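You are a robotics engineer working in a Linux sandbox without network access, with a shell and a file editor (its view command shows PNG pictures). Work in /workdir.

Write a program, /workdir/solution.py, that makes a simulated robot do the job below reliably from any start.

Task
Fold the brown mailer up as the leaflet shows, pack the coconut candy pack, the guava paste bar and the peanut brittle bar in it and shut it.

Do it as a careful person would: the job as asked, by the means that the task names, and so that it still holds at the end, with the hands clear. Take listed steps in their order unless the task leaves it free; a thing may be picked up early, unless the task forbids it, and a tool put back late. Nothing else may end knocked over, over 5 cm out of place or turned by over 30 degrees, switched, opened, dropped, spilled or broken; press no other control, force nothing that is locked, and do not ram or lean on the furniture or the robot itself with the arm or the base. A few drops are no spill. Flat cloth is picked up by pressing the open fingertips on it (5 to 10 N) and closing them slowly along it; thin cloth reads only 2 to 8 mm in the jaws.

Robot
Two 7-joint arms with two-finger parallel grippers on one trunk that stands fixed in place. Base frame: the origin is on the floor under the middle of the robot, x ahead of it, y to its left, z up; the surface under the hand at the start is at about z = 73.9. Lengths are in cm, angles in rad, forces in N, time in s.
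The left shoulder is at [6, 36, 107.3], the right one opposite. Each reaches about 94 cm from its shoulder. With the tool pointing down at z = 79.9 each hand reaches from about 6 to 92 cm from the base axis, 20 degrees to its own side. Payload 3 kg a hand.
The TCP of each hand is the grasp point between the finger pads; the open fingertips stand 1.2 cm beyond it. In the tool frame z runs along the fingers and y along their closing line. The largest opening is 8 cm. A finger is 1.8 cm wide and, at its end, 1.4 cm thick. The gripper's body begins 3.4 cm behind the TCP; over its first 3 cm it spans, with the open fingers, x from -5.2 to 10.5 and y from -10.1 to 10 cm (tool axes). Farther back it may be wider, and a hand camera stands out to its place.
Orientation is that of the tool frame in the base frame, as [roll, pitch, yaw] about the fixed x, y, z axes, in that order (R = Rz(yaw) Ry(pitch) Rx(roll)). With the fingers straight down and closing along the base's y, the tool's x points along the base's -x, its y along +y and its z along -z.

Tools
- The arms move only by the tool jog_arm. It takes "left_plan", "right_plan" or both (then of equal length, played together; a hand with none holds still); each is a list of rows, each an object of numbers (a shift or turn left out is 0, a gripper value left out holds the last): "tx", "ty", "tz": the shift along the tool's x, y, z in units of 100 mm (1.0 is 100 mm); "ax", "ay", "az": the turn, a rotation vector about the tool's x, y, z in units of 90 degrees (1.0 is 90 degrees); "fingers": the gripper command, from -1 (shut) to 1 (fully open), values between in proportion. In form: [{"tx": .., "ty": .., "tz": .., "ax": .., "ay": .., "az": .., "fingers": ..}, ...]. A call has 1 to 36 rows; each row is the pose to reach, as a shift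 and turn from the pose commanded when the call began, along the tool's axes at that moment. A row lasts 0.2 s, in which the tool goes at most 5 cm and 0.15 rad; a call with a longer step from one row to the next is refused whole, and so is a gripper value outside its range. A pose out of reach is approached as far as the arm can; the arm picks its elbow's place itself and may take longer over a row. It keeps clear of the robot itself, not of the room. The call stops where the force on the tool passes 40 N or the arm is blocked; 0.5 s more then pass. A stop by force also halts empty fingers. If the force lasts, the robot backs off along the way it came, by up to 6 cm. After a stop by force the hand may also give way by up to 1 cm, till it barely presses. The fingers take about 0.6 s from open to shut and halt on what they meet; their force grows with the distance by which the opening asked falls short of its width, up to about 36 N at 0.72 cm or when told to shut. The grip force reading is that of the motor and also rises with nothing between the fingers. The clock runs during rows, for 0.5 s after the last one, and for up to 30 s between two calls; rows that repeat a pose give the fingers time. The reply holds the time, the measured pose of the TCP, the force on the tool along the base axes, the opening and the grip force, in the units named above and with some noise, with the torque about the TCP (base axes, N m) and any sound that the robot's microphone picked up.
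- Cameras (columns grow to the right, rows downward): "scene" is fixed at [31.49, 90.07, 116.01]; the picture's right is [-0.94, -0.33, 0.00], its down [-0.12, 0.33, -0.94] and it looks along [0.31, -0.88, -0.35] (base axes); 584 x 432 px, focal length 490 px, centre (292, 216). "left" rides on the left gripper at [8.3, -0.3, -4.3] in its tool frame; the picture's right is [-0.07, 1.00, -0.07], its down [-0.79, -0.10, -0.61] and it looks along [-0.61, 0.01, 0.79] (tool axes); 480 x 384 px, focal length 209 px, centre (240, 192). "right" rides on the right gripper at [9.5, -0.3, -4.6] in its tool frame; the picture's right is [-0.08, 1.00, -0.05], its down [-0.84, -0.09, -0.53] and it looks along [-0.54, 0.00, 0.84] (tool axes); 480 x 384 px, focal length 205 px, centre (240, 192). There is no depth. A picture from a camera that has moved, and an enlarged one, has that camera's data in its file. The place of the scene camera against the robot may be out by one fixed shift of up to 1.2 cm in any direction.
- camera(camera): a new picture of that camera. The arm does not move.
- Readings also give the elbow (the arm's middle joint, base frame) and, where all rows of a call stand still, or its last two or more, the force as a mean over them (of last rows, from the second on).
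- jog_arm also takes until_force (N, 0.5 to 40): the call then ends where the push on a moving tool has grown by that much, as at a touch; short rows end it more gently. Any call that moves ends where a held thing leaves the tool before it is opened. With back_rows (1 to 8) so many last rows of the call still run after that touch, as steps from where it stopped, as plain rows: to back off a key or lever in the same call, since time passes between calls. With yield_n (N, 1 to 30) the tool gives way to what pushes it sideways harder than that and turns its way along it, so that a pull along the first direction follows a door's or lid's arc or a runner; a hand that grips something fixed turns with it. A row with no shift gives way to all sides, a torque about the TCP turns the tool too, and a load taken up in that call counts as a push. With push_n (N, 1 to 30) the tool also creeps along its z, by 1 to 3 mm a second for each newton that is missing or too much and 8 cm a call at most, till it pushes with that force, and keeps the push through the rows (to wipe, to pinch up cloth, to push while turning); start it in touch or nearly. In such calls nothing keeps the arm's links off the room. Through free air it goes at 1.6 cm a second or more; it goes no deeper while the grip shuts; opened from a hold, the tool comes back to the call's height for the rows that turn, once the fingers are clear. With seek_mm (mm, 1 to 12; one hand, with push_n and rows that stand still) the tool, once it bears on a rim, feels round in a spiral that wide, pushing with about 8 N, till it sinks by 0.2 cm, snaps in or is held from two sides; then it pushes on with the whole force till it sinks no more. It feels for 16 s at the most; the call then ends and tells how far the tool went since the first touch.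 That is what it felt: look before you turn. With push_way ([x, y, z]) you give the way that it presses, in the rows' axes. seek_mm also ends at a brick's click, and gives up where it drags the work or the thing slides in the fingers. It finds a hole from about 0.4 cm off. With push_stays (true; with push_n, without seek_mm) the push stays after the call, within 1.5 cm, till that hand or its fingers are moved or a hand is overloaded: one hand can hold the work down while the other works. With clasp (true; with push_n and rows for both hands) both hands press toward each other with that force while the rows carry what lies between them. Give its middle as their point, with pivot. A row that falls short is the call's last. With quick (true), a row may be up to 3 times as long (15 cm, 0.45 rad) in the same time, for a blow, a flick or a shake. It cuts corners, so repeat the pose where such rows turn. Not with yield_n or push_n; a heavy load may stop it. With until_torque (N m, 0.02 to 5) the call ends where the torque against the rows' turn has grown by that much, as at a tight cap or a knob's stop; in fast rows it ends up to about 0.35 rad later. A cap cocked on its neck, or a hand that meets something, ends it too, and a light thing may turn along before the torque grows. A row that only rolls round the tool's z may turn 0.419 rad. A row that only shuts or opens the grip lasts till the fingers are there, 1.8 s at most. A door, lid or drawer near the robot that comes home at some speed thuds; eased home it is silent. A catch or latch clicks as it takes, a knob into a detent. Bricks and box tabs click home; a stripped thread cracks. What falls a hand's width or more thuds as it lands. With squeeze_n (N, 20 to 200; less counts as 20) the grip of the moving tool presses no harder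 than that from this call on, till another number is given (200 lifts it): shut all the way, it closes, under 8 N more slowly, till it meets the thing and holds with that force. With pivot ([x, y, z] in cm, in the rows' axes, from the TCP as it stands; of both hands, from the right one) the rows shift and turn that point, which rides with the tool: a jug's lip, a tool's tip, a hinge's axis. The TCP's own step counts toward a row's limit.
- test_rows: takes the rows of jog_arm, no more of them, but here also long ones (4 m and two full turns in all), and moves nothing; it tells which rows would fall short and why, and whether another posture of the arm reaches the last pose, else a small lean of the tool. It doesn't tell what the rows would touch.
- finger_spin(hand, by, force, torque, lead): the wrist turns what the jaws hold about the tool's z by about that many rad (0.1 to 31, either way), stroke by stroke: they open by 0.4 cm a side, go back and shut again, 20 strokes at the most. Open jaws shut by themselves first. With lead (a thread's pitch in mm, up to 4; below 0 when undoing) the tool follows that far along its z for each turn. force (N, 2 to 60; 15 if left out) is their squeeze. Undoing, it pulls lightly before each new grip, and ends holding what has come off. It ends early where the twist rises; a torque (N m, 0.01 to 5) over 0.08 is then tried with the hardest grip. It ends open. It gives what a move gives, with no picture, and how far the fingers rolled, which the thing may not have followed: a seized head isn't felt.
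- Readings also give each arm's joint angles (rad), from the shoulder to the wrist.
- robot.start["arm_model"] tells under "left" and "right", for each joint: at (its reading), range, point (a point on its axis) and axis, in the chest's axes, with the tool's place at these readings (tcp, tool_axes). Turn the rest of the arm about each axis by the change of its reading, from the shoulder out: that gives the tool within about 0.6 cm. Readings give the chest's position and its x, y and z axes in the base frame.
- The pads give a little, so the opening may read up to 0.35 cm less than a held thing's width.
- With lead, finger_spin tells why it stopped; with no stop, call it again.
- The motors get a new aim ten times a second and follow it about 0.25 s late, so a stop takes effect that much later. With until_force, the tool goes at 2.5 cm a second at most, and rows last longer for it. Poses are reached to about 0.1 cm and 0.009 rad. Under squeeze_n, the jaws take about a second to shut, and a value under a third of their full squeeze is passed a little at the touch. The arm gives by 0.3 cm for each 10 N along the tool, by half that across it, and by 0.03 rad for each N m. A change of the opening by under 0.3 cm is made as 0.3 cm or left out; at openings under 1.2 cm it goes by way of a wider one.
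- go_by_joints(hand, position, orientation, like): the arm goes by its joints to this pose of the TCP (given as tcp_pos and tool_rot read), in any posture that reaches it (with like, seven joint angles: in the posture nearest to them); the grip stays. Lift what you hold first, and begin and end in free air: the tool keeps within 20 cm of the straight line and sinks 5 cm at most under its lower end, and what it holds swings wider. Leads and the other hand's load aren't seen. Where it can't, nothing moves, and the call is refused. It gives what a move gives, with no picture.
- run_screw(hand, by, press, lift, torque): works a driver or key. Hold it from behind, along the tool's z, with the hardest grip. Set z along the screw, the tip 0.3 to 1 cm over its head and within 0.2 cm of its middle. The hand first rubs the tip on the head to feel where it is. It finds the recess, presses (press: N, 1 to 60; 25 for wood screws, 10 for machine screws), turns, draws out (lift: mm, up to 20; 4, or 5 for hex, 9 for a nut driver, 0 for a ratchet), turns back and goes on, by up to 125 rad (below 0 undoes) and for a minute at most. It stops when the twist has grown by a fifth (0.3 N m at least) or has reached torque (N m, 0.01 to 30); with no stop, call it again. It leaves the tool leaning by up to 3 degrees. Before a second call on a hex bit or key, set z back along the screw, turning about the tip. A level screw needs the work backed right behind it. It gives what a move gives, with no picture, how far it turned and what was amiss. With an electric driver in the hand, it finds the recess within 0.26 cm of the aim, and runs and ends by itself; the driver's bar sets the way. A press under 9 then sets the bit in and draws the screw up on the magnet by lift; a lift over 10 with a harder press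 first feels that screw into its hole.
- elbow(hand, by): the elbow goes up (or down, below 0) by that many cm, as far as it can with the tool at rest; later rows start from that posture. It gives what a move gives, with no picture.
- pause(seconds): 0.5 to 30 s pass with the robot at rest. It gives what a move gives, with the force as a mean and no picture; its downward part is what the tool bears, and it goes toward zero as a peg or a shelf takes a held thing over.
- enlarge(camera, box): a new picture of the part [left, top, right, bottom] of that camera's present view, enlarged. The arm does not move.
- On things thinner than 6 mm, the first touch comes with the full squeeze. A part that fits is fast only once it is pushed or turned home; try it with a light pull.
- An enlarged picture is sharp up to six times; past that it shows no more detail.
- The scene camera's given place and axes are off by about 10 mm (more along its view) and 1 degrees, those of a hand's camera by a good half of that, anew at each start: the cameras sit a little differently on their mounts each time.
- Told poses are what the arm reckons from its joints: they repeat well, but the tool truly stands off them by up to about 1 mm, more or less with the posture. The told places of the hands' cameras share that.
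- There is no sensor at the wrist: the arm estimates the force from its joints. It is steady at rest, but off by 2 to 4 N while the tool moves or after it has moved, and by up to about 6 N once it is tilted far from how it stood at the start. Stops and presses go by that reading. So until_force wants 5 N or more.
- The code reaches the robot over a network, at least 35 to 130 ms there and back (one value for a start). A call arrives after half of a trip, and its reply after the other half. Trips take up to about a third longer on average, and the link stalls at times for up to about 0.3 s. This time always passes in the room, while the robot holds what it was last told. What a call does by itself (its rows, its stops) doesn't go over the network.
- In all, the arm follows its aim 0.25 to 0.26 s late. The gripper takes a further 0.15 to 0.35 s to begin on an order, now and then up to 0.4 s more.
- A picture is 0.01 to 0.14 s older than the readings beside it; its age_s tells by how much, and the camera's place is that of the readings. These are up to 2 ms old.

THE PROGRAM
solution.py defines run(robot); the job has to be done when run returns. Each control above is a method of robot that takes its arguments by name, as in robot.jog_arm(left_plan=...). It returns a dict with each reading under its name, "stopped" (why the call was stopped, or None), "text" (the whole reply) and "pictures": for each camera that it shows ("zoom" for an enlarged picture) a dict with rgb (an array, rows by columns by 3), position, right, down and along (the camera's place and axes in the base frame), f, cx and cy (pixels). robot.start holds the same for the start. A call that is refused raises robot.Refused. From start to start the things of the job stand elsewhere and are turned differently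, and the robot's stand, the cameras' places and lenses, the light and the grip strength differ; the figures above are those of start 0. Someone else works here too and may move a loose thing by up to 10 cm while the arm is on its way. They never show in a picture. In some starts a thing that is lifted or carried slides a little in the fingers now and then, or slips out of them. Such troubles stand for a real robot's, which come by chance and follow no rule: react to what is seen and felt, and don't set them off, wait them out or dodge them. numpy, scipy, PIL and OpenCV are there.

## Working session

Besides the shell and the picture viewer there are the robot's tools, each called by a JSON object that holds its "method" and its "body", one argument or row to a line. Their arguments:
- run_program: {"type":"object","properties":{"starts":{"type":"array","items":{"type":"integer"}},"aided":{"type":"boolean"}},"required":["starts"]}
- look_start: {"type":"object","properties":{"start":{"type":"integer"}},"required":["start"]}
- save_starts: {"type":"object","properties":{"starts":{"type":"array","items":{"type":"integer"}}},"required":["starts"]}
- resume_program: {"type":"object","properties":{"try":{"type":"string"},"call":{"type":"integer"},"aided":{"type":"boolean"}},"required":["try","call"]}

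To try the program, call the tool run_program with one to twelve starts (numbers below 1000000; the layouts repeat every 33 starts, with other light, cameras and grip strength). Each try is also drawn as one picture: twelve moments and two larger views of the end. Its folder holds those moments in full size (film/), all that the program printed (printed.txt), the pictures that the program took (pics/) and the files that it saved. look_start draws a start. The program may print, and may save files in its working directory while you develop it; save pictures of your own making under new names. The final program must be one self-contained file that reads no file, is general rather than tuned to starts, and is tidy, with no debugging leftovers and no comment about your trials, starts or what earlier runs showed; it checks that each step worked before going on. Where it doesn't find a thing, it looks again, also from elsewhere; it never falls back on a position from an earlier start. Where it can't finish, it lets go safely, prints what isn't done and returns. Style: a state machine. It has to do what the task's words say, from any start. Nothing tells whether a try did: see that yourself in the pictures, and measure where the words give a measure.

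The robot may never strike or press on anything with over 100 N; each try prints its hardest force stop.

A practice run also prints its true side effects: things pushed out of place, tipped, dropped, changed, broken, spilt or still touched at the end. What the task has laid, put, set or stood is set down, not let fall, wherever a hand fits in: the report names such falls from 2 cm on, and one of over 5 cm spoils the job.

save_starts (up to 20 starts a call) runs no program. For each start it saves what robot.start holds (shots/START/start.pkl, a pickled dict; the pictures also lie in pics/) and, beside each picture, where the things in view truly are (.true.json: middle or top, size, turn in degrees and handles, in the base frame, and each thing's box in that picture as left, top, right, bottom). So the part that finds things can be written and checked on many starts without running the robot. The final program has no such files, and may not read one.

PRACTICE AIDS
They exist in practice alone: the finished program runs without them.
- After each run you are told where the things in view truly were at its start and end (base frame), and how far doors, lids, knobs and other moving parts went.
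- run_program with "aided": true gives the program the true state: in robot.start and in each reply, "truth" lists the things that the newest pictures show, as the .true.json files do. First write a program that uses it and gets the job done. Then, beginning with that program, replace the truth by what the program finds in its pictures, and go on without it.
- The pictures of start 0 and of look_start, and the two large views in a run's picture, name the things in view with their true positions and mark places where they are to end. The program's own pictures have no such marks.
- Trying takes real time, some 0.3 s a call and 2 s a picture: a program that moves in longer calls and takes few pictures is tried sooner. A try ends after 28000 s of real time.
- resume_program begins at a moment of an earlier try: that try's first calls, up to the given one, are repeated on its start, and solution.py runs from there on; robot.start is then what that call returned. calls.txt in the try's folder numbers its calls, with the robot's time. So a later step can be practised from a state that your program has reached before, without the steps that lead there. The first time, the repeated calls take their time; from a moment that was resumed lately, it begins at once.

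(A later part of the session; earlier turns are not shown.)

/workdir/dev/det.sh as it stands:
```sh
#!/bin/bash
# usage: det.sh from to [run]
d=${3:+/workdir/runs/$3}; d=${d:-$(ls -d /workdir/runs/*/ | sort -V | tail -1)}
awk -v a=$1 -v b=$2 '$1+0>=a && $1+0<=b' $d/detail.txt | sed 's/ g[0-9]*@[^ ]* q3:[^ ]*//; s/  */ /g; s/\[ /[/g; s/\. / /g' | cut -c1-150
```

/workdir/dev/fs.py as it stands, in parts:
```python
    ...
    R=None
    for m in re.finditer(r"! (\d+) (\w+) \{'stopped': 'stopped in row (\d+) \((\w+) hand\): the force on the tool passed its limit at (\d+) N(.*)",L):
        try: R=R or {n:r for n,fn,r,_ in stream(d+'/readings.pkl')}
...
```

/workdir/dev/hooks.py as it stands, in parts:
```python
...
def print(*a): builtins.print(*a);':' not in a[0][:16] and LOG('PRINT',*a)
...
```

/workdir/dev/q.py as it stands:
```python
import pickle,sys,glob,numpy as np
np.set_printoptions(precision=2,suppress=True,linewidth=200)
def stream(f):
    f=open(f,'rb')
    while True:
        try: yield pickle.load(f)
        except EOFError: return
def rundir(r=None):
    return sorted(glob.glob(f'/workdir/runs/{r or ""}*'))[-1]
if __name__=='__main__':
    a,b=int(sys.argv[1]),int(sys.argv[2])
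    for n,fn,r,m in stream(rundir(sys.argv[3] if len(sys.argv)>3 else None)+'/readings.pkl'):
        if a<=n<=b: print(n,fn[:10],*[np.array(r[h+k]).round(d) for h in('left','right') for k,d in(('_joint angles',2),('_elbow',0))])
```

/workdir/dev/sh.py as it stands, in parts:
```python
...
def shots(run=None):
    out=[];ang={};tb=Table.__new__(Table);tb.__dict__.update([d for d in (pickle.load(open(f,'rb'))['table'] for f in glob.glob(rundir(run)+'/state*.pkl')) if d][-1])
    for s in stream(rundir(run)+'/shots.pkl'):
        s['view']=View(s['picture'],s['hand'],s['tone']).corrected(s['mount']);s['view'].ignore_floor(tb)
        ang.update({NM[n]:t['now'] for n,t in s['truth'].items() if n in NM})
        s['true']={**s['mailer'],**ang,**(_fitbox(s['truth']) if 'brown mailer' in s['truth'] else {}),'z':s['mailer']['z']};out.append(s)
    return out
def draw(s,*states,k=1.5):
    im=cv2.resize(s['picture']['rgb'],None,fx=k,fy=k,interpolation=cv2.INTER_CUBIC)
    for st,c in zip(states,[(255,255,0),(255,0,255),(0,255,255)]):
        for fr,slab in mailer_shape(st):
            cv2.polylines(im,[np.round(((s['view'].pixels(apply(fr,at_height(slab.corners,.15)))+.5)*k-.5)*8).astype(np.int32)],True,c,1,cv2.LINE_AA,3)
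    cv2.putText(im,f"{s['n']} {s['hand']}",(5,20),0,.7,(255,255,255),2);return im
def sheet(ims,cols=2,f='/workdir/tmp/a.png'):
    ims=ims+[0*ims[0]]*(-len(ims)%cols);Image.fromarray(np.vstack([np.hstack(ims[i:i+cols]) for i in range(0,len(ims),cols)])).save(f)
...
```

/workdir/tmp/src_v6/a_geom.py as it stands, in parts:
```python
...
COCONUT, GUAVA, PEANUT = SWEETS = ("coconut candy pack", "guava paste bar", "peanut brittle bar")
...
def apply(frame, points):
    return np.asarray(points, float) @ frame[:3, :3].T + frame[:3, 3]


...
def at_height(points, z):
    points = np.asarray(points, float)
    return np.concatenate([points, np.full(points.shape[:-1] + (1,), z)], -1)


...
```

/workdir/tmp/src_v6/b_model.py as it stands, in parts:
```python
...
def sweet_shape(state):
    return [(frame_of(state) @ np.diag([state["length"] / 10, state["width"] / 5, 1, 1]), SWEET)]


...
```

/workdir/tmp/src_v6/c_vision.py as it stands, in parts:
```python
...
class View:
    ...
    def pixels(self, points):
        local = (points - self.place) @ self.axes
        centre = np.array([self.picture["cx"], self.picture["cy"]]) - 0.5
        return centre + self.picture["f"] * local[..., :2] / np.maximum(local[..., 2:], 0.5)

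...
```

View /workdir/runs/119_start68/film.png

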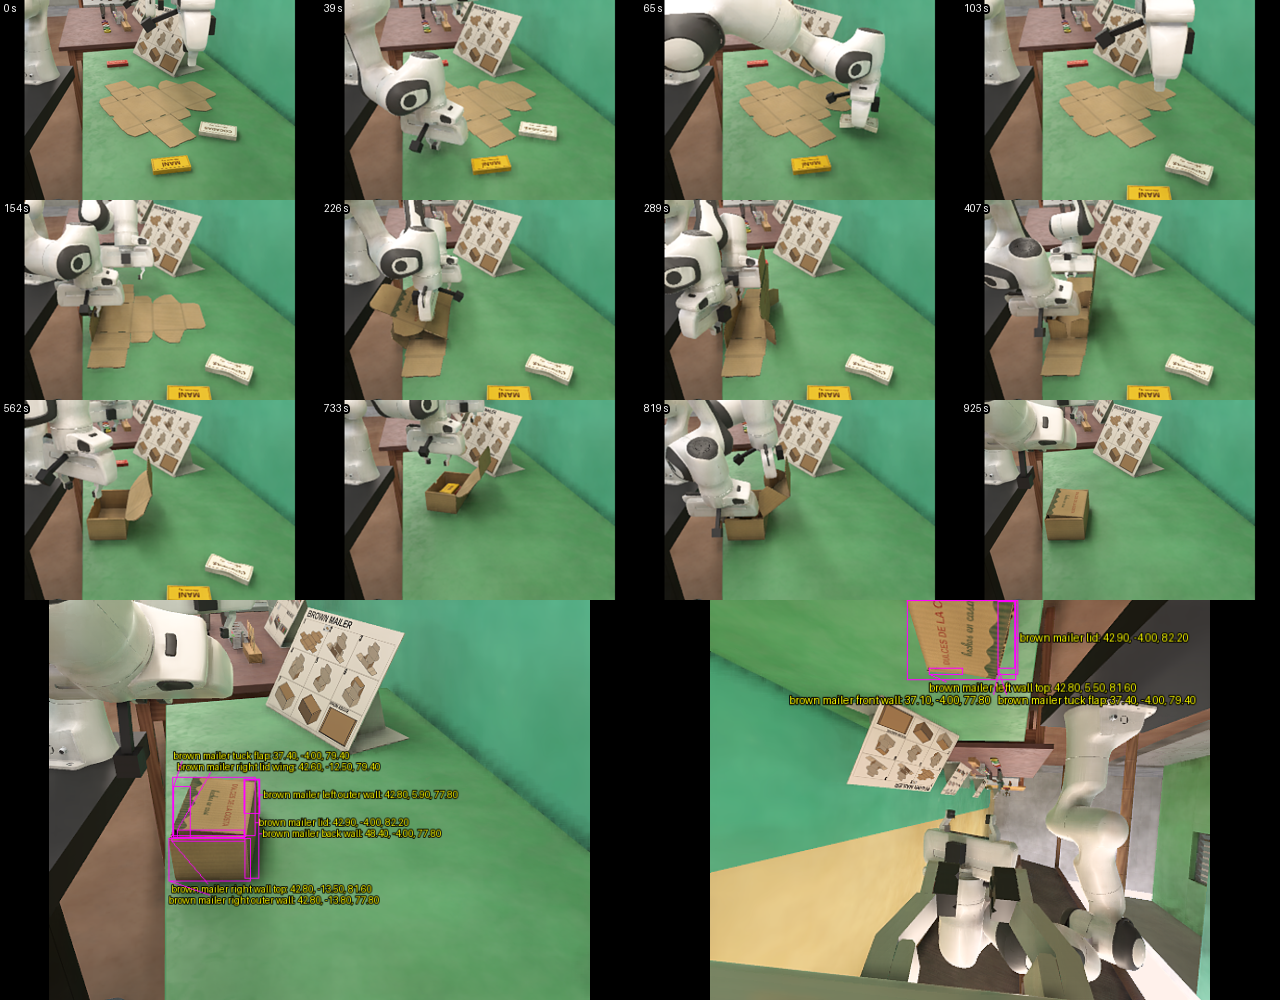

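```bash
cd /workdir && for r in 119_start66 119_start78 119_start83 119_start87 119_start97 118_start93; do echo $r; grep -E "tuck_in" runs/$r/detail.txt | tail -6 | cut -c1-150; done; grep -h "heard" runs/119_start*/log.txt | awk '{print $3}' | sort | uniq -c
```

```text
119_start66
419 tuck_in L[-1.  -4.2  8.7]F[ 0 -1  2]w6.61 rF[-1 -2  2] g23@4.8/4.9 q3:0.6,-0.7 coc=[46.8,-2.5,75.0]t gua=[46.7,-2.2,76.7]t3 lid=76 TF=101 [-0.02 -
420 tuck_in L[-1.  -4.4  7.8]F[0 0 2]w6.59 rF[-2 -2  2] g24@4.8/4.9 q3:0.6,-0.7 lid=84 TF=95 [-0.02 -0.05 -0.1 -0.1]
421 tuck_in L[-1.  -4.4  7.1]F[0 0 2]w6.6 rF[-2 -2  2] g23@4.7/4.9 q3:0.6,-0.7 lid=91 TF=89 [-0.02 -0.05 -0.1 -0.1]
422 tuck_in lF[-1  0  2] rF[-1 -2  2] g24@4.7/4.9 q3:0.6,-0.7  [-0.02 -0.05 -0.1 -0.1]
423 tuck_in L[-1.1 -4.3 17.1]F[ 1  0 -1]w6.61 rF[-1 -1  2] g24@4.9/4.9 q3:0.8,-0.7  [-0.03 -0.04 -0.1 -0.1]
get_clear #425 t859  [0.11 0.11 -0.1 -0.2] {'tuck_in': 15}
119_start78
376 tuck_in L[-0.9 -3.6  9.6]F[-2  5  2]w6.6 rF[-3  1 -2] g23@4.8/4.9 q3:0.2,0.1 lid=65 pea=[45.8,-0.6,78.2]t3 [-0.05 -0.09 -0.0 -0.6]
377 tuck_in L[-0.9 -4.   8.8]F[-2  1  6]w6.56 rF[-3  1 -2] g23@4.8/4.9 q3:0.3,0.1 lid=75 TF=102 [-0.02 -0.09 -0.0 -0.6]
378 tuck_in L[-0.9 -4.2  7.9]F[-2  3  4]w6.56 rF[-3  1 -2] g23@4.8/4.9 q3:0.3,0.1 lid=83 TF=96 [-0.02 -0.09 -0.0 -0.6]
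379 tuck_in L[-0.9 -4.3  7.2]F[-2  0  4]w6.55 rF[-3  1 -2] g23@4.7/4.9 q3:0.3,0.1 lid=90 TF=90 [-0.02 -0.09 -0.0 -0.6]
380 tuck_in lF[-2  1  4] rF[-3  1 -2] g23@4.7/4.9 q3:0.3,0.1  [-0.02 -0.09 -0.0 -0.6]
381 tuck_in L[-1.  -4.3 17.2]F[-2  2 -1]w6.56 rF[-2  1 -2] g24@4.9/4.9 q3:0.5,0.1  [-0.03 -0.09 -0.0 -0.8]
119_start83
375 tuck_in L[-1.  -3.7  9.6]F[0 3 5]w6.6 rF[-1  0  1] g24@4.8/4.9 q3:0.4,0.2 lid=66 TF=106 [-0.13 0.03 -0.1 -0.5]
376 tuck_in L[-1.  -4.2  8.7]F[-4  2  4]w6.6 rF[-1  0  1] g23@4.8/4.9 q3:0.5,0.2 lid=76 TF=101 [-0.19 -0.01 -0.1 -0.5]
377 tuck_in L[-1.  -4.3  7.9]F[-4  0  4]w6.55 rF[-1  0  1] g23@4.7/4.9 q3:0.5,0.2 lid=84 TF=95 [-0.19 -0.01 -0.1 -0.5]
378 tuck_in L[-1.  -4.3  7.2]F[-3  0  4]w6.55 rF[-1  0  1] g23@4.7/4.9 q3:0.5,0.2 lid=90 TF=90 [-0.19 -0.01 -0.1 -0.5]
379 tuck_in lF[-3  0  4] rF[-1  0  1] g23@4.7/4.9 q3:0.5,0.2  [-0.19 -0.01 -0.1 -0.5]
380 tuck_in L[-1.1 -4.3 17.1]F[-2  1  2]w6.58 rF[-1  0  1] g24@4.9/4.9 q3:0.7,0.2  [-0.15 -0.01 -0.1 -0.4]
119_start87
429 tuck_in L[-1.  -4.2  8.7]F[3 1 4]w6.6 rF[-2  0  2] g23@4.8/4.9 q3:0.1,0.8 lid=76 TF=101 [-0.01 -0.06 -0.0 -0.4]
430 tuck_in L[-1.1 -4.4  7.8]F[1 1 4]w6.58 rF[-2  0  2] g23@4.7/4.9 q3:0.1,0.8 lid=85 TF=95 [-0.01 -0.06 -0.0 -0.4]
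431 tuck_in L[-1.  -4.4  7. ]F[1 1 5]w6.56 rF[-2  0  2] g23@4.7/4.9 q3:0.1,0.8 lid=91 TF=88 [-0.01 -0.06 -0.0 -0.4]
432 tuck_in lF[1 1 5] rF[-2  0  2] g23@4.7/4.9 q3:0.1,0.8  [-0.01 -0.06 -0.0 -0.4]
433 tuck_in L[-1.  -4.4 17. ]F[1 0 0]w6.56 rF[-2  0  2] g24@4.9/4.9 q3:0.2,0.8  [0.01 -0.04 -0.0 -0.6]
get_clear #435 t888  [0.09 0.16 -0.0 -0.5] {'tuck_in': 16}
119_start97
360 tuck_in L[-1.  -3.8  9.4]F[-2  1  0]w6.58 rF[ 0 -1 -1] g23@4.8/4.9 q3:0.5,-1.6 lid=66 TF=106 [-0.02 -0.06 0.0 -0.4]
361 tuck_in L[-1.  -4.2  8.7]F[-2 -1  2]w6.55 rF[ 0 -2 -1] g23@4.8/4.9 q3:0.5,-1.6 lid=76 TF=101 [-0.02 -0.06 0.0 -0.4]
362 tuck_in L[-1.  -4.3  7.9]F[-3  0  1]w6.55 rF[ 0 -1 -1] g23@4.8/4.9 q3:0.5,-1.6 lid=83 TF=96 [-0.02 -0.06 0.0 -0.4]
363 tuck_in L[-1.  -4.4  7.1]F[-4  2  1]w6.55 rF[ 0 -2 -1] g23@4.7/4.9 q3:0.5,-1.6 lid=90 TF=89 [-0.02 -0.06 0.0 -0.4]
364 tuck_in lF[-4  2  1] rF[ 0 -2 -1] g23@4.7/4.9 q3:0.5,-1.6  [-0.02 -0.06 0.0 -0.4]
365 tuck_in L[-1.1 -4.3 17. ]F[-2 -1  0]w6.55 rF[ 0 -1 -1] g24@4.9/4.9 q3:0.7,-1.6  [-0.00 -0.05 0.0 -0.3]
118_start93
398 tuck_in L[-1.  -3.7  9.5]F[-2  0  3]w6.61 rF[ 1  1 -3] g23@4.8/4.9 q3:0.5,0.1 lid=66 TF=106 [-0.06 0.00 -0.0 -0.4]
399 tuck_in L[-1.  -4.2  8.7]F[ 2 -1  2]w6.58 rF[ 1  1 -3] g23@4.8/4.9 q3:0.5,0.1 lid=76 TF=101 [-0.06 0.00 -0.0 -0.4]
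400 tuck_in L[-1.  -4.4  7.9]F[ 0 -2  3]w6.58 rF[ 1  1 -3] g24@4.8/4.9 q3:0.5,0.1 lid=84 TF=96 [-0.06 0.00 -0.0 -0.4]
401 tuck_in L[-1.  -4.4  7.2]F[1 0 3]w6.58 rF[ 1  1 -3] g24@4.7/4.9 q3:0.5,0.1 lid=90 RLW=94 TF=90 [-0.06 0.00 -0.0 -0.4]
402 tuck_in lF[ 1 -1  3] rF[ 1  1 -3] g23@4.7/4.9 q3:0.5,0.1  [-0.06 0.00 -0.0 -0.4]
403 tuck_in L[-1.  -4.4 17.1]F[-1 -1  0]w6.58 rF[ 1  1 -2] g24@4.9/4.9 q3:0.8,0.1  [-0.09 0.00 -0.0 -0.1]
     16 roll_wall
```

```bash
cd /workdir && bash dev/det.sh 104 116 119_start83 | cut -c1-200; python3 dev/q.py 108 115 119_start83 | cut -c1-150;  bash dev/det.sh 74 88 119_start66 | cut -c1-200; bash dev/det.sh 78 90 119_start87 | cut -c1-200
```

```text
104 lower_base L[-7 -5.7 4.9]F[-2 -1 2]w0.25 rF[0 0 -1] BW=60 FW=89 [-0.04 0.00 -0.1 0.2]
105 look lF[-1 0 2] R[18 -3 21.]F[0 -1 0]w8.0 [0.01 -0.00 -0.1 0.1]
107 crease_back lF[-2 0 5] R[22 0 14.]F[-1 0 0]w6.0 [-0.04 0.02 -0.1 0.1]
108 press_flat lF[-1 0 4] R[21.2 -0 0.9]F[0 0 0]w6.0 [-0.07 0.03 -0.1 0.0]
109 press_flat lF[-1 1 3] R[21.2 -0.1 0.6]F[0 0 1]w6.0 [-0.07 0.03 -0.1 0.0]
110 press_flat lF[-1 1 3] R[21.2 -0.1 0.5]F[0 -2 6]w5.97 [-0.07 0.03 -0.1 0.0]
111 press_flat lF[-1 1 3] R[21.2 -0.1 0.5]F[0 -1 4]w5.97 [-0.07 0.03 -0.1 0.0]
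112 press_flat lF[-1 1 3] R[21.2 -0.1 0.5]F[0 -6 21]w5.97 [-0.08 0.03 -0.1 0.1]
113 crease_back L[-7.1 -7.5 4.5]F[-4 -3 7]w0.28 rF[0 -1 4] FW=67 [-0.06 0.13 0.0 0.1]
114 crease_back L[-7.1 -8.4 4 ]F[-2 1 3]w0.25 rF[0 1 2] FW=54 [-0.13 0.16 -0.1 0.3]
115 let_go L[-7.1 -8.4 4 ]F[0 2 3]w3.95 rF[-2 -1 3] FW=41 [-0.17 -0.16 -0.1 0.9]
116 crease_back L[-18 -3 19.]F[-2 1 0]w3.95 rF[1 0 2] [-0.14 -0.10 -0.1 1.1]
108 press_flat [ 0.46  0.33  0.22  2.49 -0.22  0.34 -0.7 ] [ 21.  27. 135.] [ 0.27  0.4   0.08  2.52  1.01  0.26 -2.22] [ 25. -30. 133.]
109 press_flat [ 0.46  0.33  0.22  2.49 -0.22  0.34 -0.7 ] [ 21.  27. 135.] [ 0.26  0.4   0.09  2.52  1.02  0.26 -2.23] [ 25. -30. 133.]
110 press_flat [ 0.46  0.33  0.22  2.49 -0.22  0.34 -0.7 ] [ 21.  27. 135.] [ 0.26  0.41  0.09  2.52  1.02  0.25 -2.24] [ 25. -30. 133.]
111 press_flat [ 0.46  0.33  0.22  2.49 -0.22  0.34 -0.7 ] [ 21.  27. 135.] [ 0.26  0.41  0.09  2.52  1.02  0.25 -2.24] [ 25. -30. 133.]
112 press_flat [ 0.46  0.33  0.22  2.49 -0.22  0.34 -0.7 ] [ 21.  27. 135.] [ 0.26  0.41  0.09  2.51  1.02  0.25 -2.24] [ 25. -30. 133.]
113 crease_bac [ 1.52  0.46 -0.84  2.55 -1.2  -0.06  0.43] [ 13.  17. 133.] [ 0.26  0.41  0.09  2.51  1.02  0.25 -2.23] [ 25. -30. 133.]
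114 crease_bac [ 2.09  0.98 -1.24  2.6  -1.04 -0.38  0.68] [ -1.   8. 123.] [ 0.26  0.41  0.09  2.52  1.02  0.25 -2.24] [ 25. -30. 133.]
115 let_go [ 2.09  0.98 -1.24  2.6  -1.03 -0.38  0.68] [ -1.   8. 123.] [ 0.26  0.41  0.09  2.52  1.02  0.25 -2.24] [ 25. -30. 133.]
75 lift_front L[-7.4 -10.3 5.8]F[0 2 0]w8.0 R[5.9 3.9 8.1]F[1 -2 1]w8.0 [0.05 -0.04 -0.1 0.1]
76 press_flat lF[0 1 0] R[2.1 3.8 1 ]F[0 0 3]w8.0 [0.06 -0.04 -0.1 0.0]
77 press_flat lF[0 1 0] R[2.1 3.9 0.7]F[0 -1 2]w8.0 [0.06 -0.04 -0.1 0.0]
78 press_flat lF[0 1 0] R[2.1 3.9 0.6]F[0 -2 8]w7.99 [0.06 -0.04 -0.1 0.0]
79 press_flat lF[0 1 0] R[2.1 3.9 0.6]F[0 -1 3]w7.99 [0.06 -0.04 -0.1 0.0]
80 press_flat lF[0 1 0] R[2.1 3.9 0.6]F[2 -5 21]w7.99 [0.06 -0.04 -0.1 0.0]
81 lift_front L[-7.5 -8.3 3.1]F[-3 -6 -3]w8.0 rF[1 3 18] FW=15 [0.12 0.49 -0.1 -1.4]
82 lift_front L[-7.5 -8.1 3.4]F[-2 -4 -3]w6.11 rF[1 4 18] FW=22 [0.16 0.83 -0.1 -3.1]
83 lift_front L[-7.5 -8 3.5]F[0 -3 -2]w4.29 rF[1 4 18] FW=31 [0.16 0.86 -0.1 -3.1]
84 lift_front L[-7.4 -7.9 3.5]F[1 -3 -2]w2.68 rF[1 4 18] FW=38 [0.16 0.86 -0.1 -3.1]
85 lift_front L[-7.4 -8.1 3.5]F[2 3 -6]w2.63 rF[2 2 18] [0.14 0.78 -0.1 -3.0]
86 pinch L[-7.4 -8.2 3.6]F[-1 -1 -3]w1.36 rF[1 2 18] FW=42 [0.14 0.76 -0.1 -3.0]
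87 pinch L[-7.4 -8.1 3.7]F[0 3 1]w0.5 rF[1 2 18] FW=46 [0.14 0.76 -0.1 -3.0]
88 let_go L[-7.4 -8.2 3.6]F[-1 0 -2]w3.05 rF[2 1 18] FW=36 [0.14 0.72 -0.1 -2.8]
78 press_flat L[-2.2 4 0.9]F[0 0 2]w7.94 rF[0 -2 0] [0.12 -0.02 -0.0 0.3]
79 press_flat L[-2.1 4 0.7]F[0 0 1]w7.94 rF[0 -2 0] [0.12 -0.02 -0.0 0.3]
80 press_flat L[-2.1 4 0.7]F[-1 -2 8]w7.96 rF[0 -2 0] [0.12 -0.02 -0.0 0.3]
81 press_flat L[-2.1 4 0.7]F[0 0 1]w7.94 rF[0 -2 0] [0.12 -0.02 -0.0 0.3]
82 press_flat L[-2.1 4 0.7]F[-2 -4 15]w7.96 rF[0 -2 0] [0.12 -0.02 -0.0 0.3]
83 lift_front lF[-3 3 14] R[7.5 -8.1 3 ]F[4 -9 -1]w8.01 FW=14 [-0.05 0.63 -0.0 2.1]
84 lift_front lF[-2 4 14] R[7.5 -8 3.3]F[3 -9 -1]w6.09 FW=22 [-0.05 0.95 -0.0 3.5]
85 lift_front lF[-2 5 13] R[7.5 -8 3.4]F[3 -9 -1]w4.27 FW=29 [-0.05 1.06 -0.0 4.2]
86 lift_front lF[-2 4 13] R[7.4 -7.8 3.4]F[2 -7 -1]w2.64 FW=34 [-0.15 1.26 -0.0 5.2]
87 lift_front lF[-3 3 13] R[7.6 -8.1 3.4]F[2 -4 -1]w2.62 FW=33 [-0.14 1.25 -0.0 5.1]
88 pinch lF[-2 4 13] R[7.5 -8.2 3.5]F[1 -5 -1]w1.3 FW=38 [-0.14 1.24 -0.0 5.1]
89 pinch lF[-2 2 13] R[7.5 -7.9 3.7]F[1 -3 5]w0.59 FW=44 [-0.12 1.16 -0.0 4.8]
90 let_go L[-2.3 4.3 0.6]F[-2 1 13]w7.88 rF[1 -3 5] [-0.12 1.16 -0.0 4.8]
```

```bash
cd /workdir && cat dev/fs.py; grep -H "passed its limit" runs/1[01][0-9]_*/log.txt | grep -v TROUBLE | sed -E 's/runs\///; s/\/log.txt: +!//; s/\{.stopped.: .stopped in//; s/: the force on the tool passed its limit at//' | cut -c1-70
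```

```text
import glob,re,sys
sys.path.insert(0,'/workdir/dev')
from q import *
for d in sorted(glob.glob('/workdir/runs/*')):
    if int(d.split('/')[-1][:3])<int(sys.argv[1]): continue
    try: L=open(d+'/log.txt').read()
    except: continue
    R=None
    for m in re.finditer(r"! (\d+) (\w+) \{'stopped': 'stopped in row (\d+) \((\w+) hand\): the force on the tool passed its limit at (\d+) N(.*)",L):
        try: R=R or {n:r for n,fn,r,_ in stream(d+'/readings.pkl')}
        except: continue
        n=int(m[1]);p=max([k for k in R if k<n] or [n]);h=m[4]
        q=np.array(R[n][h+'_joint angles']);q0=np.array(R[p][h+'_joint angles'])
        print(d.split('/')[-1],n,m[2],'row',m[3],h,m[5],'N q2,5,6',q[[1,4,5]],'dq',abs(q-q0).max().round(2),'back' if 'back' in m[6] else '')
100_start62 113 recover  row 15 (left hand) 46 N (the readings are fro
100_start62 116 recover  row 7 (left hand) 44 N (the readings are from
100_start62 119 recover  row 7 (left hand) 47 N (the readings are from
100_start62 122 recover  row 6 (left hand) 44 N (the readings are from
100_start62 124 give_up  row 14 (left hand) 41 N (the readings are fro
101_start62 219 roll_wall  row 7 (right hand) 49 N (the readings are f
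101_start62 231 roll_wall  row 7 (right hand) 53 N (the readings are f
101_start62 243 roll_wall  row 7 (right hand) 50 N (the readings are f
107_start52 84 slide_blank  row 2 (right hand) 40 N (the readings are 
107_start59 66 slide_blank  row 31 (left hand) 52 N (the readings are 
107_start59 104 pinch  row 1 (right hand) 40 N (the readings are from 
108_start95 92 lift_front  row 11 (left hand) 41 N (the readings are f
108_start95 115 lift_front  row 17 (right hand) 45 N (the readings are
112_start79 65 pinch  row 1 (right hand) 40 N (the readings are from a
115_start72 15 feel_table  row 2 (left hand) 42 N (the readings are fr
115_start72 84 lift_front  row 17 (right hand) 40 N (the readings are 
115_start72 112 crease_back  row 5 (left hand) 52 N (the readings are 
115_start72 123 crease_back  row 5 (left hand) 58 N (the readings are 
115_start74 101 pinch  row 1 (right hand) 40 N (the readings are from 
115_start74 381 tuck_in  row 12 (right hand) 40 N (the readings are fr
115_start80 163 raise_wall  row 27 (left hand) 40 N (the readings are 
115_start96 218 roll_wall  row 1 (left hand) 51 N (the readings are fr
115_start96 227 roll_wall  row 8 (left hand) 50 N (the readings are fr
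118_start84 317 pinch  row 1 (left hand) 41 N (the readings are from a
119_start83 113 crease_back  row 5 (left hand) 73 N (the readings are 
```

```bash
cd /workdir && cat > tmp/t6.py <<'E'
import sys,glob,collections;sys.path.insert(0,'dev')
from q import *
C=collections.defaultdict(list)
for d in sorted(glob.glob('runs/11[89]_*')):
    L=[(n,fn,r) for n,fn,r,m in stream(d+'/readings.pkl')]
    for (n0,f0,r0),(n,fn,r) in zip(L,L[1:]):
        for h in ('left','right'):
            a,b=np.array(r0[h+'_joint angles']),np.array(r[h+'_joint angles'])
            if abs(a-b).max()>.03 and (a[5]*b[5]<0 or min(abs(a[5]),abs(b[5]))<.12): C[fn].append(f'{d[-2:]}:{n}')
for k,v in C.items(): print(k,len(v),' '.join(v)[:150])
E
python3 tmp/t6.py; cat dev/ik.py | head -50
```

```text
feel_table 10 67:16 67:20 84:22 93:11 93:18 93:26 78:18 78:24 87:18 97:24
pick 67 67:29 67:31 67:33 67:275 67:277 67:279 67:297 67:299 77:33 77:35 77:37 77:247 77:249 77:265 77:267 77:269 84:31 84:33 84:35 89:35 89:37 93:52 93:54 93
park_sweet 21 67:35 67:37 84:36 84:37 84:39 93:57 93:58 93:60 96:73 96:75 66:38 66:39 66:41 69:54 69:55 69:57 80:38 80:39 80:41 83:39 83:41
slide_blank 40 67:48 67:50 67:83 67:84 67:86 77:67 77:68 77:70 84:49 84:50 84:52 84:62 84:64 89:49 89:50 89:51 89:53 93:87 93:89 96:84 96:85 96:87 96:113 96:114 96:1
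lift_front 24 67:57 67:59 67:91 67:93 77:84 84:71 84:80 85:81 85:82 96:121 96:123 96:130 66:112 66:118 68:88 78:79 78:85 80:59 83:75 83:81 83:88 87:110 87:116 87:12
recover 1 67:72
stand_front_up 7 67:101 85:89 96:131 66:126 78:93 83:89 87:124
crease_back 11 67:120 67:122 85:107 85:109 66:149 66:151 78:113 78:115 83:113 83:114 83:116
pinch_rim 37 67:165 67:330 77:151 77:321 84:149 84:192 84:315 85:151 85:318 89:134 89:300 93:179 93:322 93:345 96:176 96:255 96:353 66:200 66:366 68:137 68:161 68:
raise_wall 36 67:187 67:189 77:173 77:175 84:171 84:173 84:200 84:202 85:173 85:175 89:156 89:158 89:186 89:187 93:201 93:203 96:263 96:265 66:222 66:224 68:183 68:
free 23 67:212 77:200 84:196 85:201 89:180 93:227 93:349 96:215 96:380 66:248 68:165 68:210 68:378 69:220 78:205 78:327 80:194 80:319 83:205 83:327 87:201 87:
lay_in 9 67:281 93:296 96:308 68:304 68:323 78:254 80:263 83:275 87:294
stand_back 14 67:356 77:347 84:231 84:342 85:344 89:326 93:371 96:294 66:392 69:383 78:349 83:349 87:279 97:334
press_flat 16 77:76 84:72 89:87 96:122 96:152 66:76 68:76 68:109 80:60 80:61 80:62 80:63 80:64 83:76 87:145 87:146
take_front 4 89:104 96:169 68:130 87:166
fold_back_ear 3 89:125 89:130 96:202
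fold_wing 1 96:362
withdraw 1 66:91
draw_to 1 68:353
rise 1 80:55
steady 1 97:337
tuck_in 1 97:359
import sys,glob,re
src=''.join(open(f).read() for f in sorted(glob.glob('/workdir/src/?_*.py')));exec(src)
h=open('/workdir/dev/hooks.py').read();exec(h[h.index('def _skeleton'):h.index('class _Spy')])
from scipy.optimize import least_squares
np.set_printoptions(precision=2,suppress=True,linewidth=220)
CH=np.array([0,0,107.3])
def fk(hand,q):
    m=_MODEL[hand];q=np.array(q)-m['at'];T=np.eye(4)
    for i in range(7):
        a=np.array(m['axis'][i]);T=T@hinge(np.array(m['point'][i]),a/np.linalg.norm(a),np.degrees(q[i]))
    return pose(CH)@T@pose(m['tcp'],np.diag([-1.,1,-1]))
def ik(hand,T,q0,q3):
    def f(x):
        q=np.insert(x,2,q3);F=fk(hand,q)
        return np.r_[F[:3,3]-T[:3,3],20*Rotation.from_matrix(F[:3,:3].T@T[:3,:3]).as_rotvec()]
    s=least_squares(f,np.delete(q0,2));return np.insert(s.x,2,q3),s.cost
def gaps(ql,qr):
    r={'left_joint angles':ql,'right_joint angles':qr,'chest position':CH}
    S=[np.concatenate([np.linspace(a,b,12) for a,b in zip(P,P[1:])]) for P in (_skeleton(_MODEL,r,h) for h in HANDS)]
    D=np.linalg.norm(S[0][:,None]-S[1],axis=-1)
    return round(D[48:,48:].min(),1),round(min(D[:36].min(),D[:,:36].min()),1)
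```

```bash
cd /workdir && cat dev/sh.py; bash dev/det.sh 277 303 119_start68 | cut -c1-150;  bash dev/det.sh 30 42 119_start68 | cut -c1-150; bash dev/det.sh 252 263 119_start68 | cut -c1-150
```

```text
# helpers for looking at shots.pkl
import sys,glob,pickle;sys.path.insert(0,'/workdir/dev')
from q import stream,rundir
exec(''.join(open(f).read() for f in sorted(glob.glob('/workdir/src/?_*.py'))))
h=open('/workdir/dev/hooks.py').read();exec(h[h.index('def _tru'):h.index('def _err')])
from PIL import Image
NM={'front wall':'front','back wall':'back','lid':'lid','tuck flap':'tuck'}
for s in HANDS: NM.update({f'{s} front ear':f'{s} front ear',f'{s} back ear':f'{s} back ear',f'{s} lid wing':f'{s} wing',f'{s} outer wall':f'{s} wall',f'{s} wall top':f'{s} top',f'{s} inner wall':f'{s} inner'})
def shots(run=None):
    out=[];ang={};tb=Table.__new__(Table);tb.__dict__.update([d for d in (pickle.load(open(f,'rb'))['table'] for f in glob.glob(rundir(run)+'/state*.pkl')) if d][-1])
    for s in stream(rundir(run)+'/shots.pkl'):
        s['view']=View(s['picture'],s['hand'],s['tone']).corrected(s['mount']);s['view'].ignore_floor(tb)
        ang.update({NM[n]:t['now'] for n,t in s['truth'].items() if n in NM})
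        s['true']={**s['mailer'],**ang,**(_fitbox(s['truth']) if 'brown mailer' in s['truth'] else {}),'z':s['mailer']['z']};out.append(s)
    return out
def draw(s,*states,k=1.5):
    im=cv2.resize(s['picture']['rgb'],None,fx=k,fy=k,interpolation=cv2.INTER_CUBIC)
    for st,c in zip(states,[(255,255,0),(255,0,255),(0,255,255)]):
        for fr,slab in mailer_shape(st):
            cv2.polylines(im,[np.round(((s['view'].pixels(apply(fr,at_height(slab.corners,.15)))+.5)*k-.5)*8).astype(np.int32)],True,c,1,cv2.LINE_AA,3)
    cv2.putText(im,f"{s['n']} {s['hand']}",(5,20),0,.7,(255,255,255),2);return im
def sheet(ims,cols=2,f='/workdir/tmp/a.png'):
    ims=ims+[0*ims[0]]*(-len(ims)%cols);Image.fromarray(np.vstack([np.hstack(ims[i:i+cols]) for i in range(0,len(ims),cols)])).save(f)
if __name__=='__main__':
    ns=[int(x) for x in sys.argv[2:]];sheet([draw(s,s['true']) for s in shots(sys.argv[1]) if s['n'] in ns])

ab=_ab;fitbox=_fitbox
278 pick lF[2 0 1] R[27.9 34.8 23.9]F[0 1 0]w8.0 [-0.07 0.03 0.0 0.4]
280 pick lF[1 1 0] R[39.5 25.1 24.1]F[-2 2 -1]w8.0 [-0.06 -0.03 0.0 -0.0]
282 locate lF[1 1 1] R[39.5 25 30.9]F[0 1 -2]w8.0 [-0.06 -0.02 0.0 0.0]
283 go_overhead lF[1 1 -1] R[38.1 2.4 45 ]F[-1 2 -1]w8.0 [-0.06 -0.02 0.0 0.0]
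285 pick lF[1 1 0] R[20.2 -0.6 24 ]F[1 1 1]w8.0 [-0.07 0.00 0.0 0.1]
287 make_room lF[1 1 -1] R[27.9 -3 24 ]F[-2 2 -1]w8.0 [-0.07 0.00 0.0 0.1]
288 pinch_rim L[-6.8 -5.7 5.1]F[0 -1 -1]w2.96 rF[-1 1 -1] [-0.06 -0.02 0.0 0.0]
289 pinch L[-6.8 -5.7 5.1]F[1 -1 -1]w1.28 rF[-1 1 -1] [-0.06 -0.02 0.0 0.0]
290 pinch L[-6.8 -5.7 5.1]F[1 -1 -1]w0.28 rF[-1 1 -1] [-0.02 -0.10 0.0 -0.1]
291 draw_to L[-9.7 -6.4 5 ]F[2 -1 0]w0.28 rF[-1 1 -2] [-2.95 -0.74 0.0 -0.1]
292 let_go L[-6.8 -5.7 5 ]F[1 -1 -1]w3.0 rF[-1 1 -2] [0.00 -0.10 0.0 -0.2]
293 stand_back L[-27.9 -3 24 ]F[0 0 1]w3.0 rF[0 0 -1] [-0.01 -0.12 0.0 -0.3]
294 pick lF[1 -1 1] R[23.2 0.3 24.1]F[0 1 -1]w8.0 [-0.01 -0.12 0.0 -0.3]
296 pick lF[1 0 1] R[23.2 0.3 11 ]F[1 2 1]w8.0 [-0.01 -0.09 0.0 -0.5]
298 pick lF[2 -1 -1] R[23.3 0.3 3 ]F[-2 1 0]w6.8 [-0.01 -0.09 0.0 -0.5]
300 pick lF[2 0 0] R[23.3 0.3 0.5]F[-1 1 1]w6.8 [-0.01 -0.09 0.0 -0.5]
301 pick lF[2 0 0] R[23.3 0.3 0.5]F[0 1 2]w2.36 [-0.01 -0.09 0.0 -0.5]
302 pick lF[0 0 -1] R[23.4 0.3 4 ]F[0 1 -3]w2.32 coc=[43.1,-10.9,77.7]t [-0.01 -0.09 0.0 -0.5]
31 pick lF[1 0 0] R[27.4 12.4 11 ]F[1 1 0]w7.96 [0.08 0.03 0.0 0.1]
33 pick lF[2 -1 -1] R[27.5 12.2 3 ]F[1 2 0]w7.96 [0.08 0.03 0.0 0.1]
35 pick lF[2 0 -1] R[27.5 12.3 0.5]F[1 1 1]w7.96 [0.08 0.03 0.0 0.1]
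36 pick lF[2 -1 -1] R[27.5 12.3 0.5]F[0 1 1]w3.64 [0.08 0.03 0.0 0.1]
37 pick lF[2 0 -1] R[27.5 12.3 3.9]F[0 0 -2]w3.8 coc=[78.4,-11.3,78.1]t [0.08 0.03 0.0 0.1]
38 park_sweet lF[0 -1 0] R[41.8 2.6 4.1]F[0 2 -3]w3.8 coc=[77.5,-28.5,78.2]t [0.08 0.03 0.0 0.1]
39 park_sweet lF[2 0 -1] R[41.7 2.6 0.5]F[0 1 1]w3.8 coc=[77.5,-28.5,74.9]t [0.08 0.03 0.0 0.1]
40 let_go lF[2 0 -1] R[41.7 2.6 0.5]F[0 1 1]w6.2 [0.08 0.03 0.0 0.1]
41 park_sweet lF[-1 -1 -2] R[41.7 2.6 6.5]F[1 1 -2]w6.2 [0.07 0.03 0.0 0.1]
42 rise L[-27.6 2.9 45.1]F[1 -1 0]w7.96 R[41.7 2.6 30.8]F[1 0 -1]w6.2 [0.08 -0.02 0.0 0.3]
253 pick lF[1 1 0] R[23.2 32.7 24.1]F[0 0 -2]w7.96 [-0.04 -0.04 0.0 -0.2]
255 pick lF[0 0 0] R[23.4 32.8 11 ]F[0 0 0]w7.96 [-0.04 -0.01 0.0 0.3]
257 pick lF[1 0 0] R[23.5 32.7 3 ]F[0 0 0]w7.96 [-0.04 -0.01 0.0 0.3]
259 pick lF[1 0 0] R[23.5 32.6 0.6]F[0 1 0]w7.96 [-0.04 -0.01 0.0 0.3]
260 pick lF[1 0 0] R[23.5 32.6 0.6]F[0 2 0]w3.72 [-0.04 -0.01 0.0 0.3]
261 pick lF[1 0 0] R[23.5 32.6 4 ]F[0 1 -2]w3.72 coc=[77.3,-28.4,77.3]t [-0.04 -0.01 0.0 0.3]
263 lay_in lF[1 0 0] R[27.1 32.6 4 ]F[-1 1 -2]w3.72 coc=[77.3,-31.9,77.3]t [0.01 0.00 0.0 0.2]
```

```bash
cd /workdir && cat > tmp/t7.py <<'E'
exec(open('/workdir/dev/sh.py').read().replace("__name__=='__main__'","False"))
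S=shots('119_start68');ims=[]
for i,s in enumerate(S):
    if s['n'] in (256,297,309,328,347,433):
        im=draw(s,*([s['true']] if s['n']>400 else []),k=1.1)
        if s['n']<300:
            st=S[i+1]['sweets'][COCONUT];print(s['n'],{k:round(v,1) for k,v in st.items()},s['truth'].get(COCONUT))
            for fr,slab in sweet_shape(st):
              for z in (0,1.65): cv2.polylines(im,[np.round(s['view'].pixels(apply(fr,at_height(slab.corners,z)))*1.1).astype(np.int32)],True,(255,0,255),1)
        ims.append(im)
sheet(ims,3)
E
python3 tmp/t7.py
```

```text
256 {'z': np.float64(73.9), 'length': np.float64(11.7), 'width': np.float64(5.8), 'x': np.float64(77.5), 'y': np.float64(-28.5), 'yaw': np.float64(150.3)} {'name': 'coconut candy pack', 'centre': [77.5, -28.5, 74.8], 'corners': [[71.1, -28.2, 75.7], [81.0, -33.8, 75.7], [83.9, -28.7, 75.7], [74.0, -23.1, 75.7]], 'top_z': 76.0}
297 {'z': np.float64(73.9), 'length': np.float64(10.5), 'width': np.float64(4.4), 'x': np.float64(43.2), 'y': np.float64(-11.1), 'yaw': np.float64(86.9)} {'name': 'coconut candy pack', 'centre': [43.2, -10.7, 74.9], 'corners': [[40.3, -16.0, 74.0], [45.8, -16.1, 74.9], [46.2, -5.6, 74.1], [40.5, -5.3, 74.2]], 'top_z': 76.1}
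```

View /workdir/tmp/a.png

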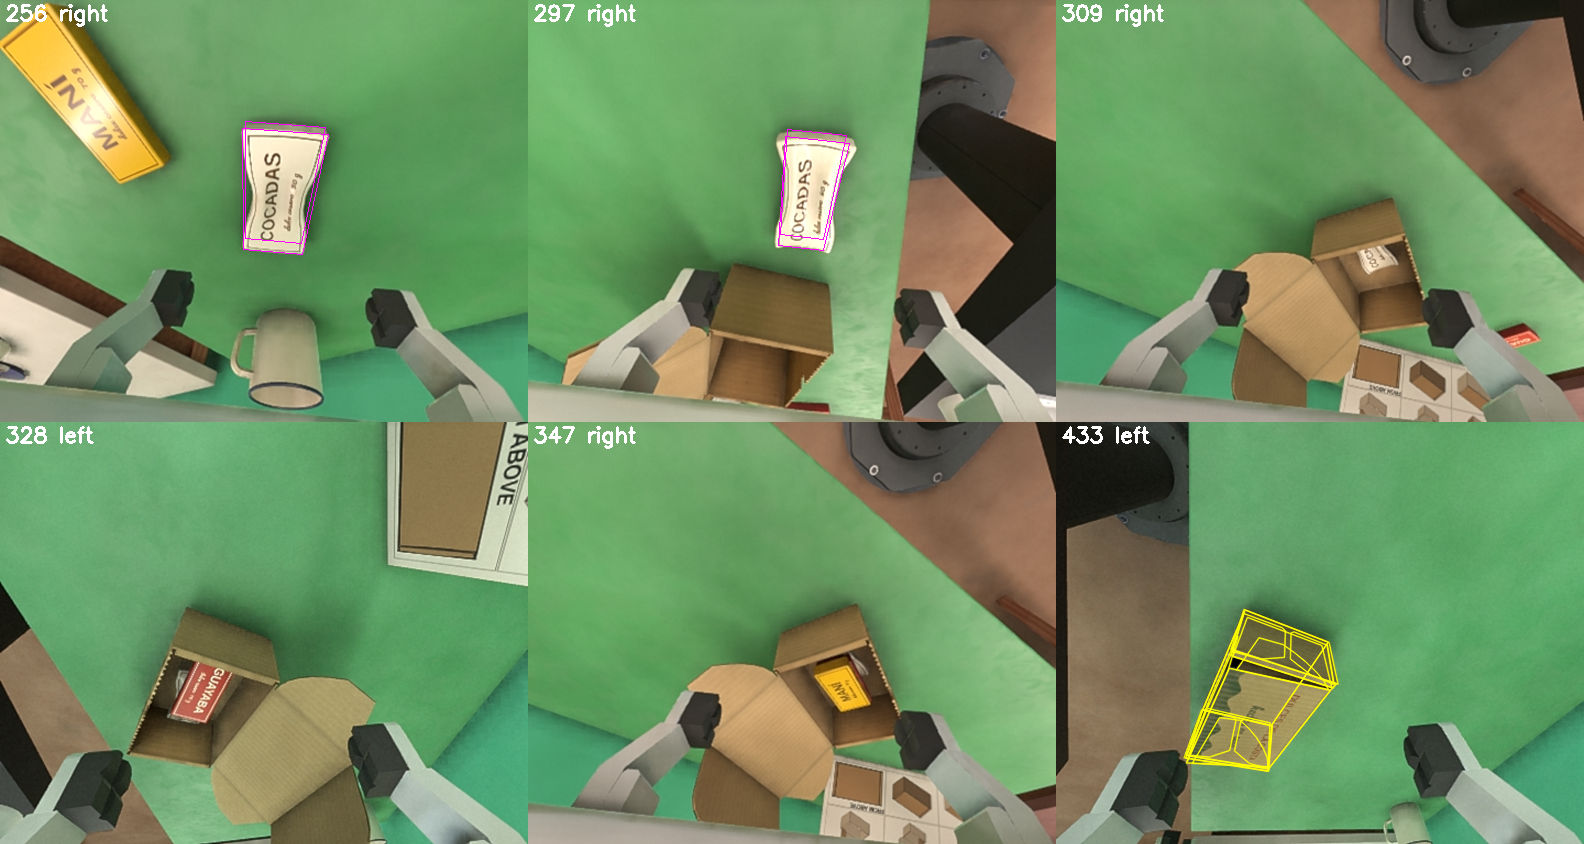

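```bash
cd /workdir && for d in runs/11[89]_*; do echo "$(basename $d) $(grep -c 'park_sweet.*coc=' $d/detail.txt) $(grep -E '(lay_in|let_go).*coc=' $d/detail.txt | tail -n +1 | sed -E 's/^[0-9]+ (lay_in|let_go)//; s/[lr]F\[[^]]*\]//; s/g[0-9]+@[^ ]* q3:[^ ]*//; s/F\[[^]]*\]//; s/ +/ /g; s/lid=[^ ]*//' | grep -vE '\[ ?-?2[67]\.' | head -3 | tr '\n' '|' | cut -c1-230)"; done
```

```text
118_start67 0  R[ 2.3 0. 10.9]w3.58 coc=[46.6,-2.5,84.3]t [-0.27 -0.25 -0.1 0.1]| R[2.2 0. 3.6]w3.58 BW=88 coc=[46.6,-2.4,77.1]t FW=91  [-0.30 -0.05 0.2 -0.1 t3]| R[2.2 0.1 3.7]w6.16 coc=[46.6,-2.9,75.2]t FW=89  [-0.31 -0.21 0.2 -0.3 t3]|
118_start77 0  R[ 2.4 0. 11.1]w3.57 coc=[39.9,-2.4,84.9]t [-0.03 -0.18 -0.1 -0.2]| R[ 2.3 -0. 3.7]w3.57 BW=88 coc=[39.8,-2.2,77.6]t [-0.02 -0.09 0.3 -0.1 t3]| R[2.3 0.1 3.8]w6.18 coc=[39.7,-2.7,75.5]t  [-0.02 -0.41 0.2 -0.1 t3]|
118_start80 0 
118_start84 0  R[ 2.3 -0. 11. ]w3.47 coc=[44.2,-2.6,85.0]t [-0.08 -0.02 -0.0 0.1]| R[ 2.3 -0. 3.7]w3.47 BW=88 coc=[44.2,-2.5,77.8]t [-0.08 0.05 0.3 0.2 t3]| R[2.3 0.1 3.8]w6.16 coc=[44.0,-3.0,75.9]t FW=89  [-0.02 -0.29 0.2 -0.0 t3]|
118_start85 0  R[ 2.3 0.1 11.1]w3.17 coc=[50.0,2.3,84.9]t [0.01 -0.24 -0.0 -0.2]| R[2.3 0. 3.7]w3.17 coc=[49.9,2.5,77.7]t [-0.01 -0.14 0.4 -0.3 t4]| R[2.3 0.1 3.8]w6.05 BW=88 coc=[49.7,2.0,76.0]t  [-0.02 -0.34 0.4 -0.3 t4]|
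118_start89 0  R[ 2.3 -0. 10.9]w3.16 coc=[41.1,-2.9,83.9]t [-0.01 -0.08 -0.0 -0.2]| R[2.2 0. 3.6]w3.16 BW=88 coc=[41.1,-2.9,76.6]t [-0.01 0.10 0.3 -0.1 t3]| R[2.2 0.1 3.7]w6.05 coc=[41.0,-3.4,74.6]t [-0.01 -0.14 0.2 -0.4 t2]|
118_start93 2  R[ 2.4 -0.1 11. ]w3.61 coc=[46.2,-3.1,83.9]t [0.08 -0.03 -0.0 -0.2]| R[2.3 0. 3.6]w3.61 coc=[46.3,-3.0,76.6]t [0.00 0.06 0.3 -0.1 t3]| R[2.3 0. 3.6]w6.19 BW=88 coc=[46.2,-3.7,74.4]t  [0.06 -0.18 0.1 -0.1 t2]|
118_start96 2  R[ 2.4 -0.2 10.9]w3.6 coc=[45.0,-7.2,85.6]t [-0.00 0.03 -0.1 -0.1]| R[ 2.3 -0.1 3.6]w3.6 coc=[45.1,-7.1,78.3]t [-0.05 0.09 0.2 0.3 t3]| R[2.3 0. 3.6]w6.18 BW=88 coc=[45.0,-7.9,76.2]t  [0.01 -0.25 0.1 -0.1 t2]|
119_start66 0  R[ 2.3 0.1 11.1]w3.22 coc=[47.2,-2.2,84.6]t [0.02 -0.03 -0.1 0.2]| R[2.3 0.1 3.7]w3.22 BW=88 coc=[47.2,-2.0,77.3]t [-0.00 0.08 0.3 0.3 t3]| R[2.2 0.2 3.8]w6.08 coc=[47.0,-2.5,75.3]t  [0.04 -0.24 0.2 -0.1 t3]|
119_start68 2  R[ 2.2 0. 11. ]w3.68 coc=[43.3,-6.1,82.9]t  [-9.95 3.44 0.0 -10.3]| R[2.2 0. 3.5]w3.68 coc=[43.5,-5.6,77.0]t RLW=-5 [-11.05 4.26 0.8 -13.4 t8]| R[2.2 0. 3.5]w6.2 coc=[43.2,-10.7,74.9]t [-11.05 4.28 0.7 -13.3 t8]|
119_start69 2  R[ 2.3 0.1 10.9]w2.86 coc=[45.4,-10.4,85.2]t [0.09 -0.09 -0.0 0.1]| R[2.3 0.2 3.6]w2.86 BW=88 coc=[45.5,-10.4,78.0]t FW=91 [0.07 0.11 0.3 0.4 t3]| R[2.3 0.3 3.7]w5.61 coc=[45.6,-11.2,76.2]t [0.10 0.02 0.3 0.0 t3]|
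119_start78 2  R[ 2.3 -0.1 11. ]w3.06 coc=[46.3,-1.9,84.2]t [-0.00 -0.10 -0.0 -0.1]| R[2.2 0. 3.6]w3.05 coc=[46.3,-1.7,77.0]t [0.00 0.07 0.3 -0.1 t3]| R[2.2 0.1 3.6]w5.84 BW=88 coc=[46.2,-2.5,75.0]t [-0.04 -0.10 0.2 -0.3 t2]|
119_start80 0  R[ 2.3 -0.1 11. ]w3.6 coc=[41.7,-3.1,84.2]t [0.05 -0.06 -0.0 0.2]| R[ 2.3 -0.1 3.6]w3.6 coc=[41.6,-3.1,76.8]t [0.02 -0.01 0.3 0.1 t3]| R[ 2.3 -0.1 3.8]w6.17 BW=88 coc=[41.6,-3.6,74.6]t  [0.05 -0.40 0.2 -0.1 t2]|
119_start83 0  L[-2.3 -0. 11. ]w3.17 coc=[46.3,-1.0,84.9]t [-0.10 -0.01 -0.1 -0.1]| L[-2.2 -0. 3.6]w3.17 BW=88 coc=[46.3,-1.1,77.6]t [-0.12 0.09 0.2 -0.2 t3]| L[-2.3 0.1 3.7]w6.15 coc=[46.1,-0.5,75.7]t FW=89 [-0.12 -0.23 0.1 0.1 t2]|
119_start87 0  L[-2.3 -0.1 10.9]w3.59 coc=[46.2,-0.6,85.2]t [0.02 -0.05 -0.0 0.2]| L[-2.2 -0.1 3.6]w3.59 coc=[46.3,-0.7,77.9]t FW=90 [0.03 0.11 0.2 -0.0 t3]| L[-2.2 0. 3.7]w6.16 BW=88 coc=[45.9,-0.2,75.7]t FW=89  [0.03 -0.15 0.2 0.2 t2]|
119_start97 0  L[-2.3 0. 11. ]w3.68 coc=[46.6,-0.9,85.3]t [0.09 -0.08 0.0 -0.3]| L[-2.3 0. 3.7]w3.68 coc=[46.5,-1.0,78.1]t [0.10 0.05 0.3 -0.2 t3]| L[-2.3 0.1 3.8]w6.15 BW=88 coc=[46.5,-0.6,76.0]t  [0.08 -0.21 0.2 0.0 t2]|
```

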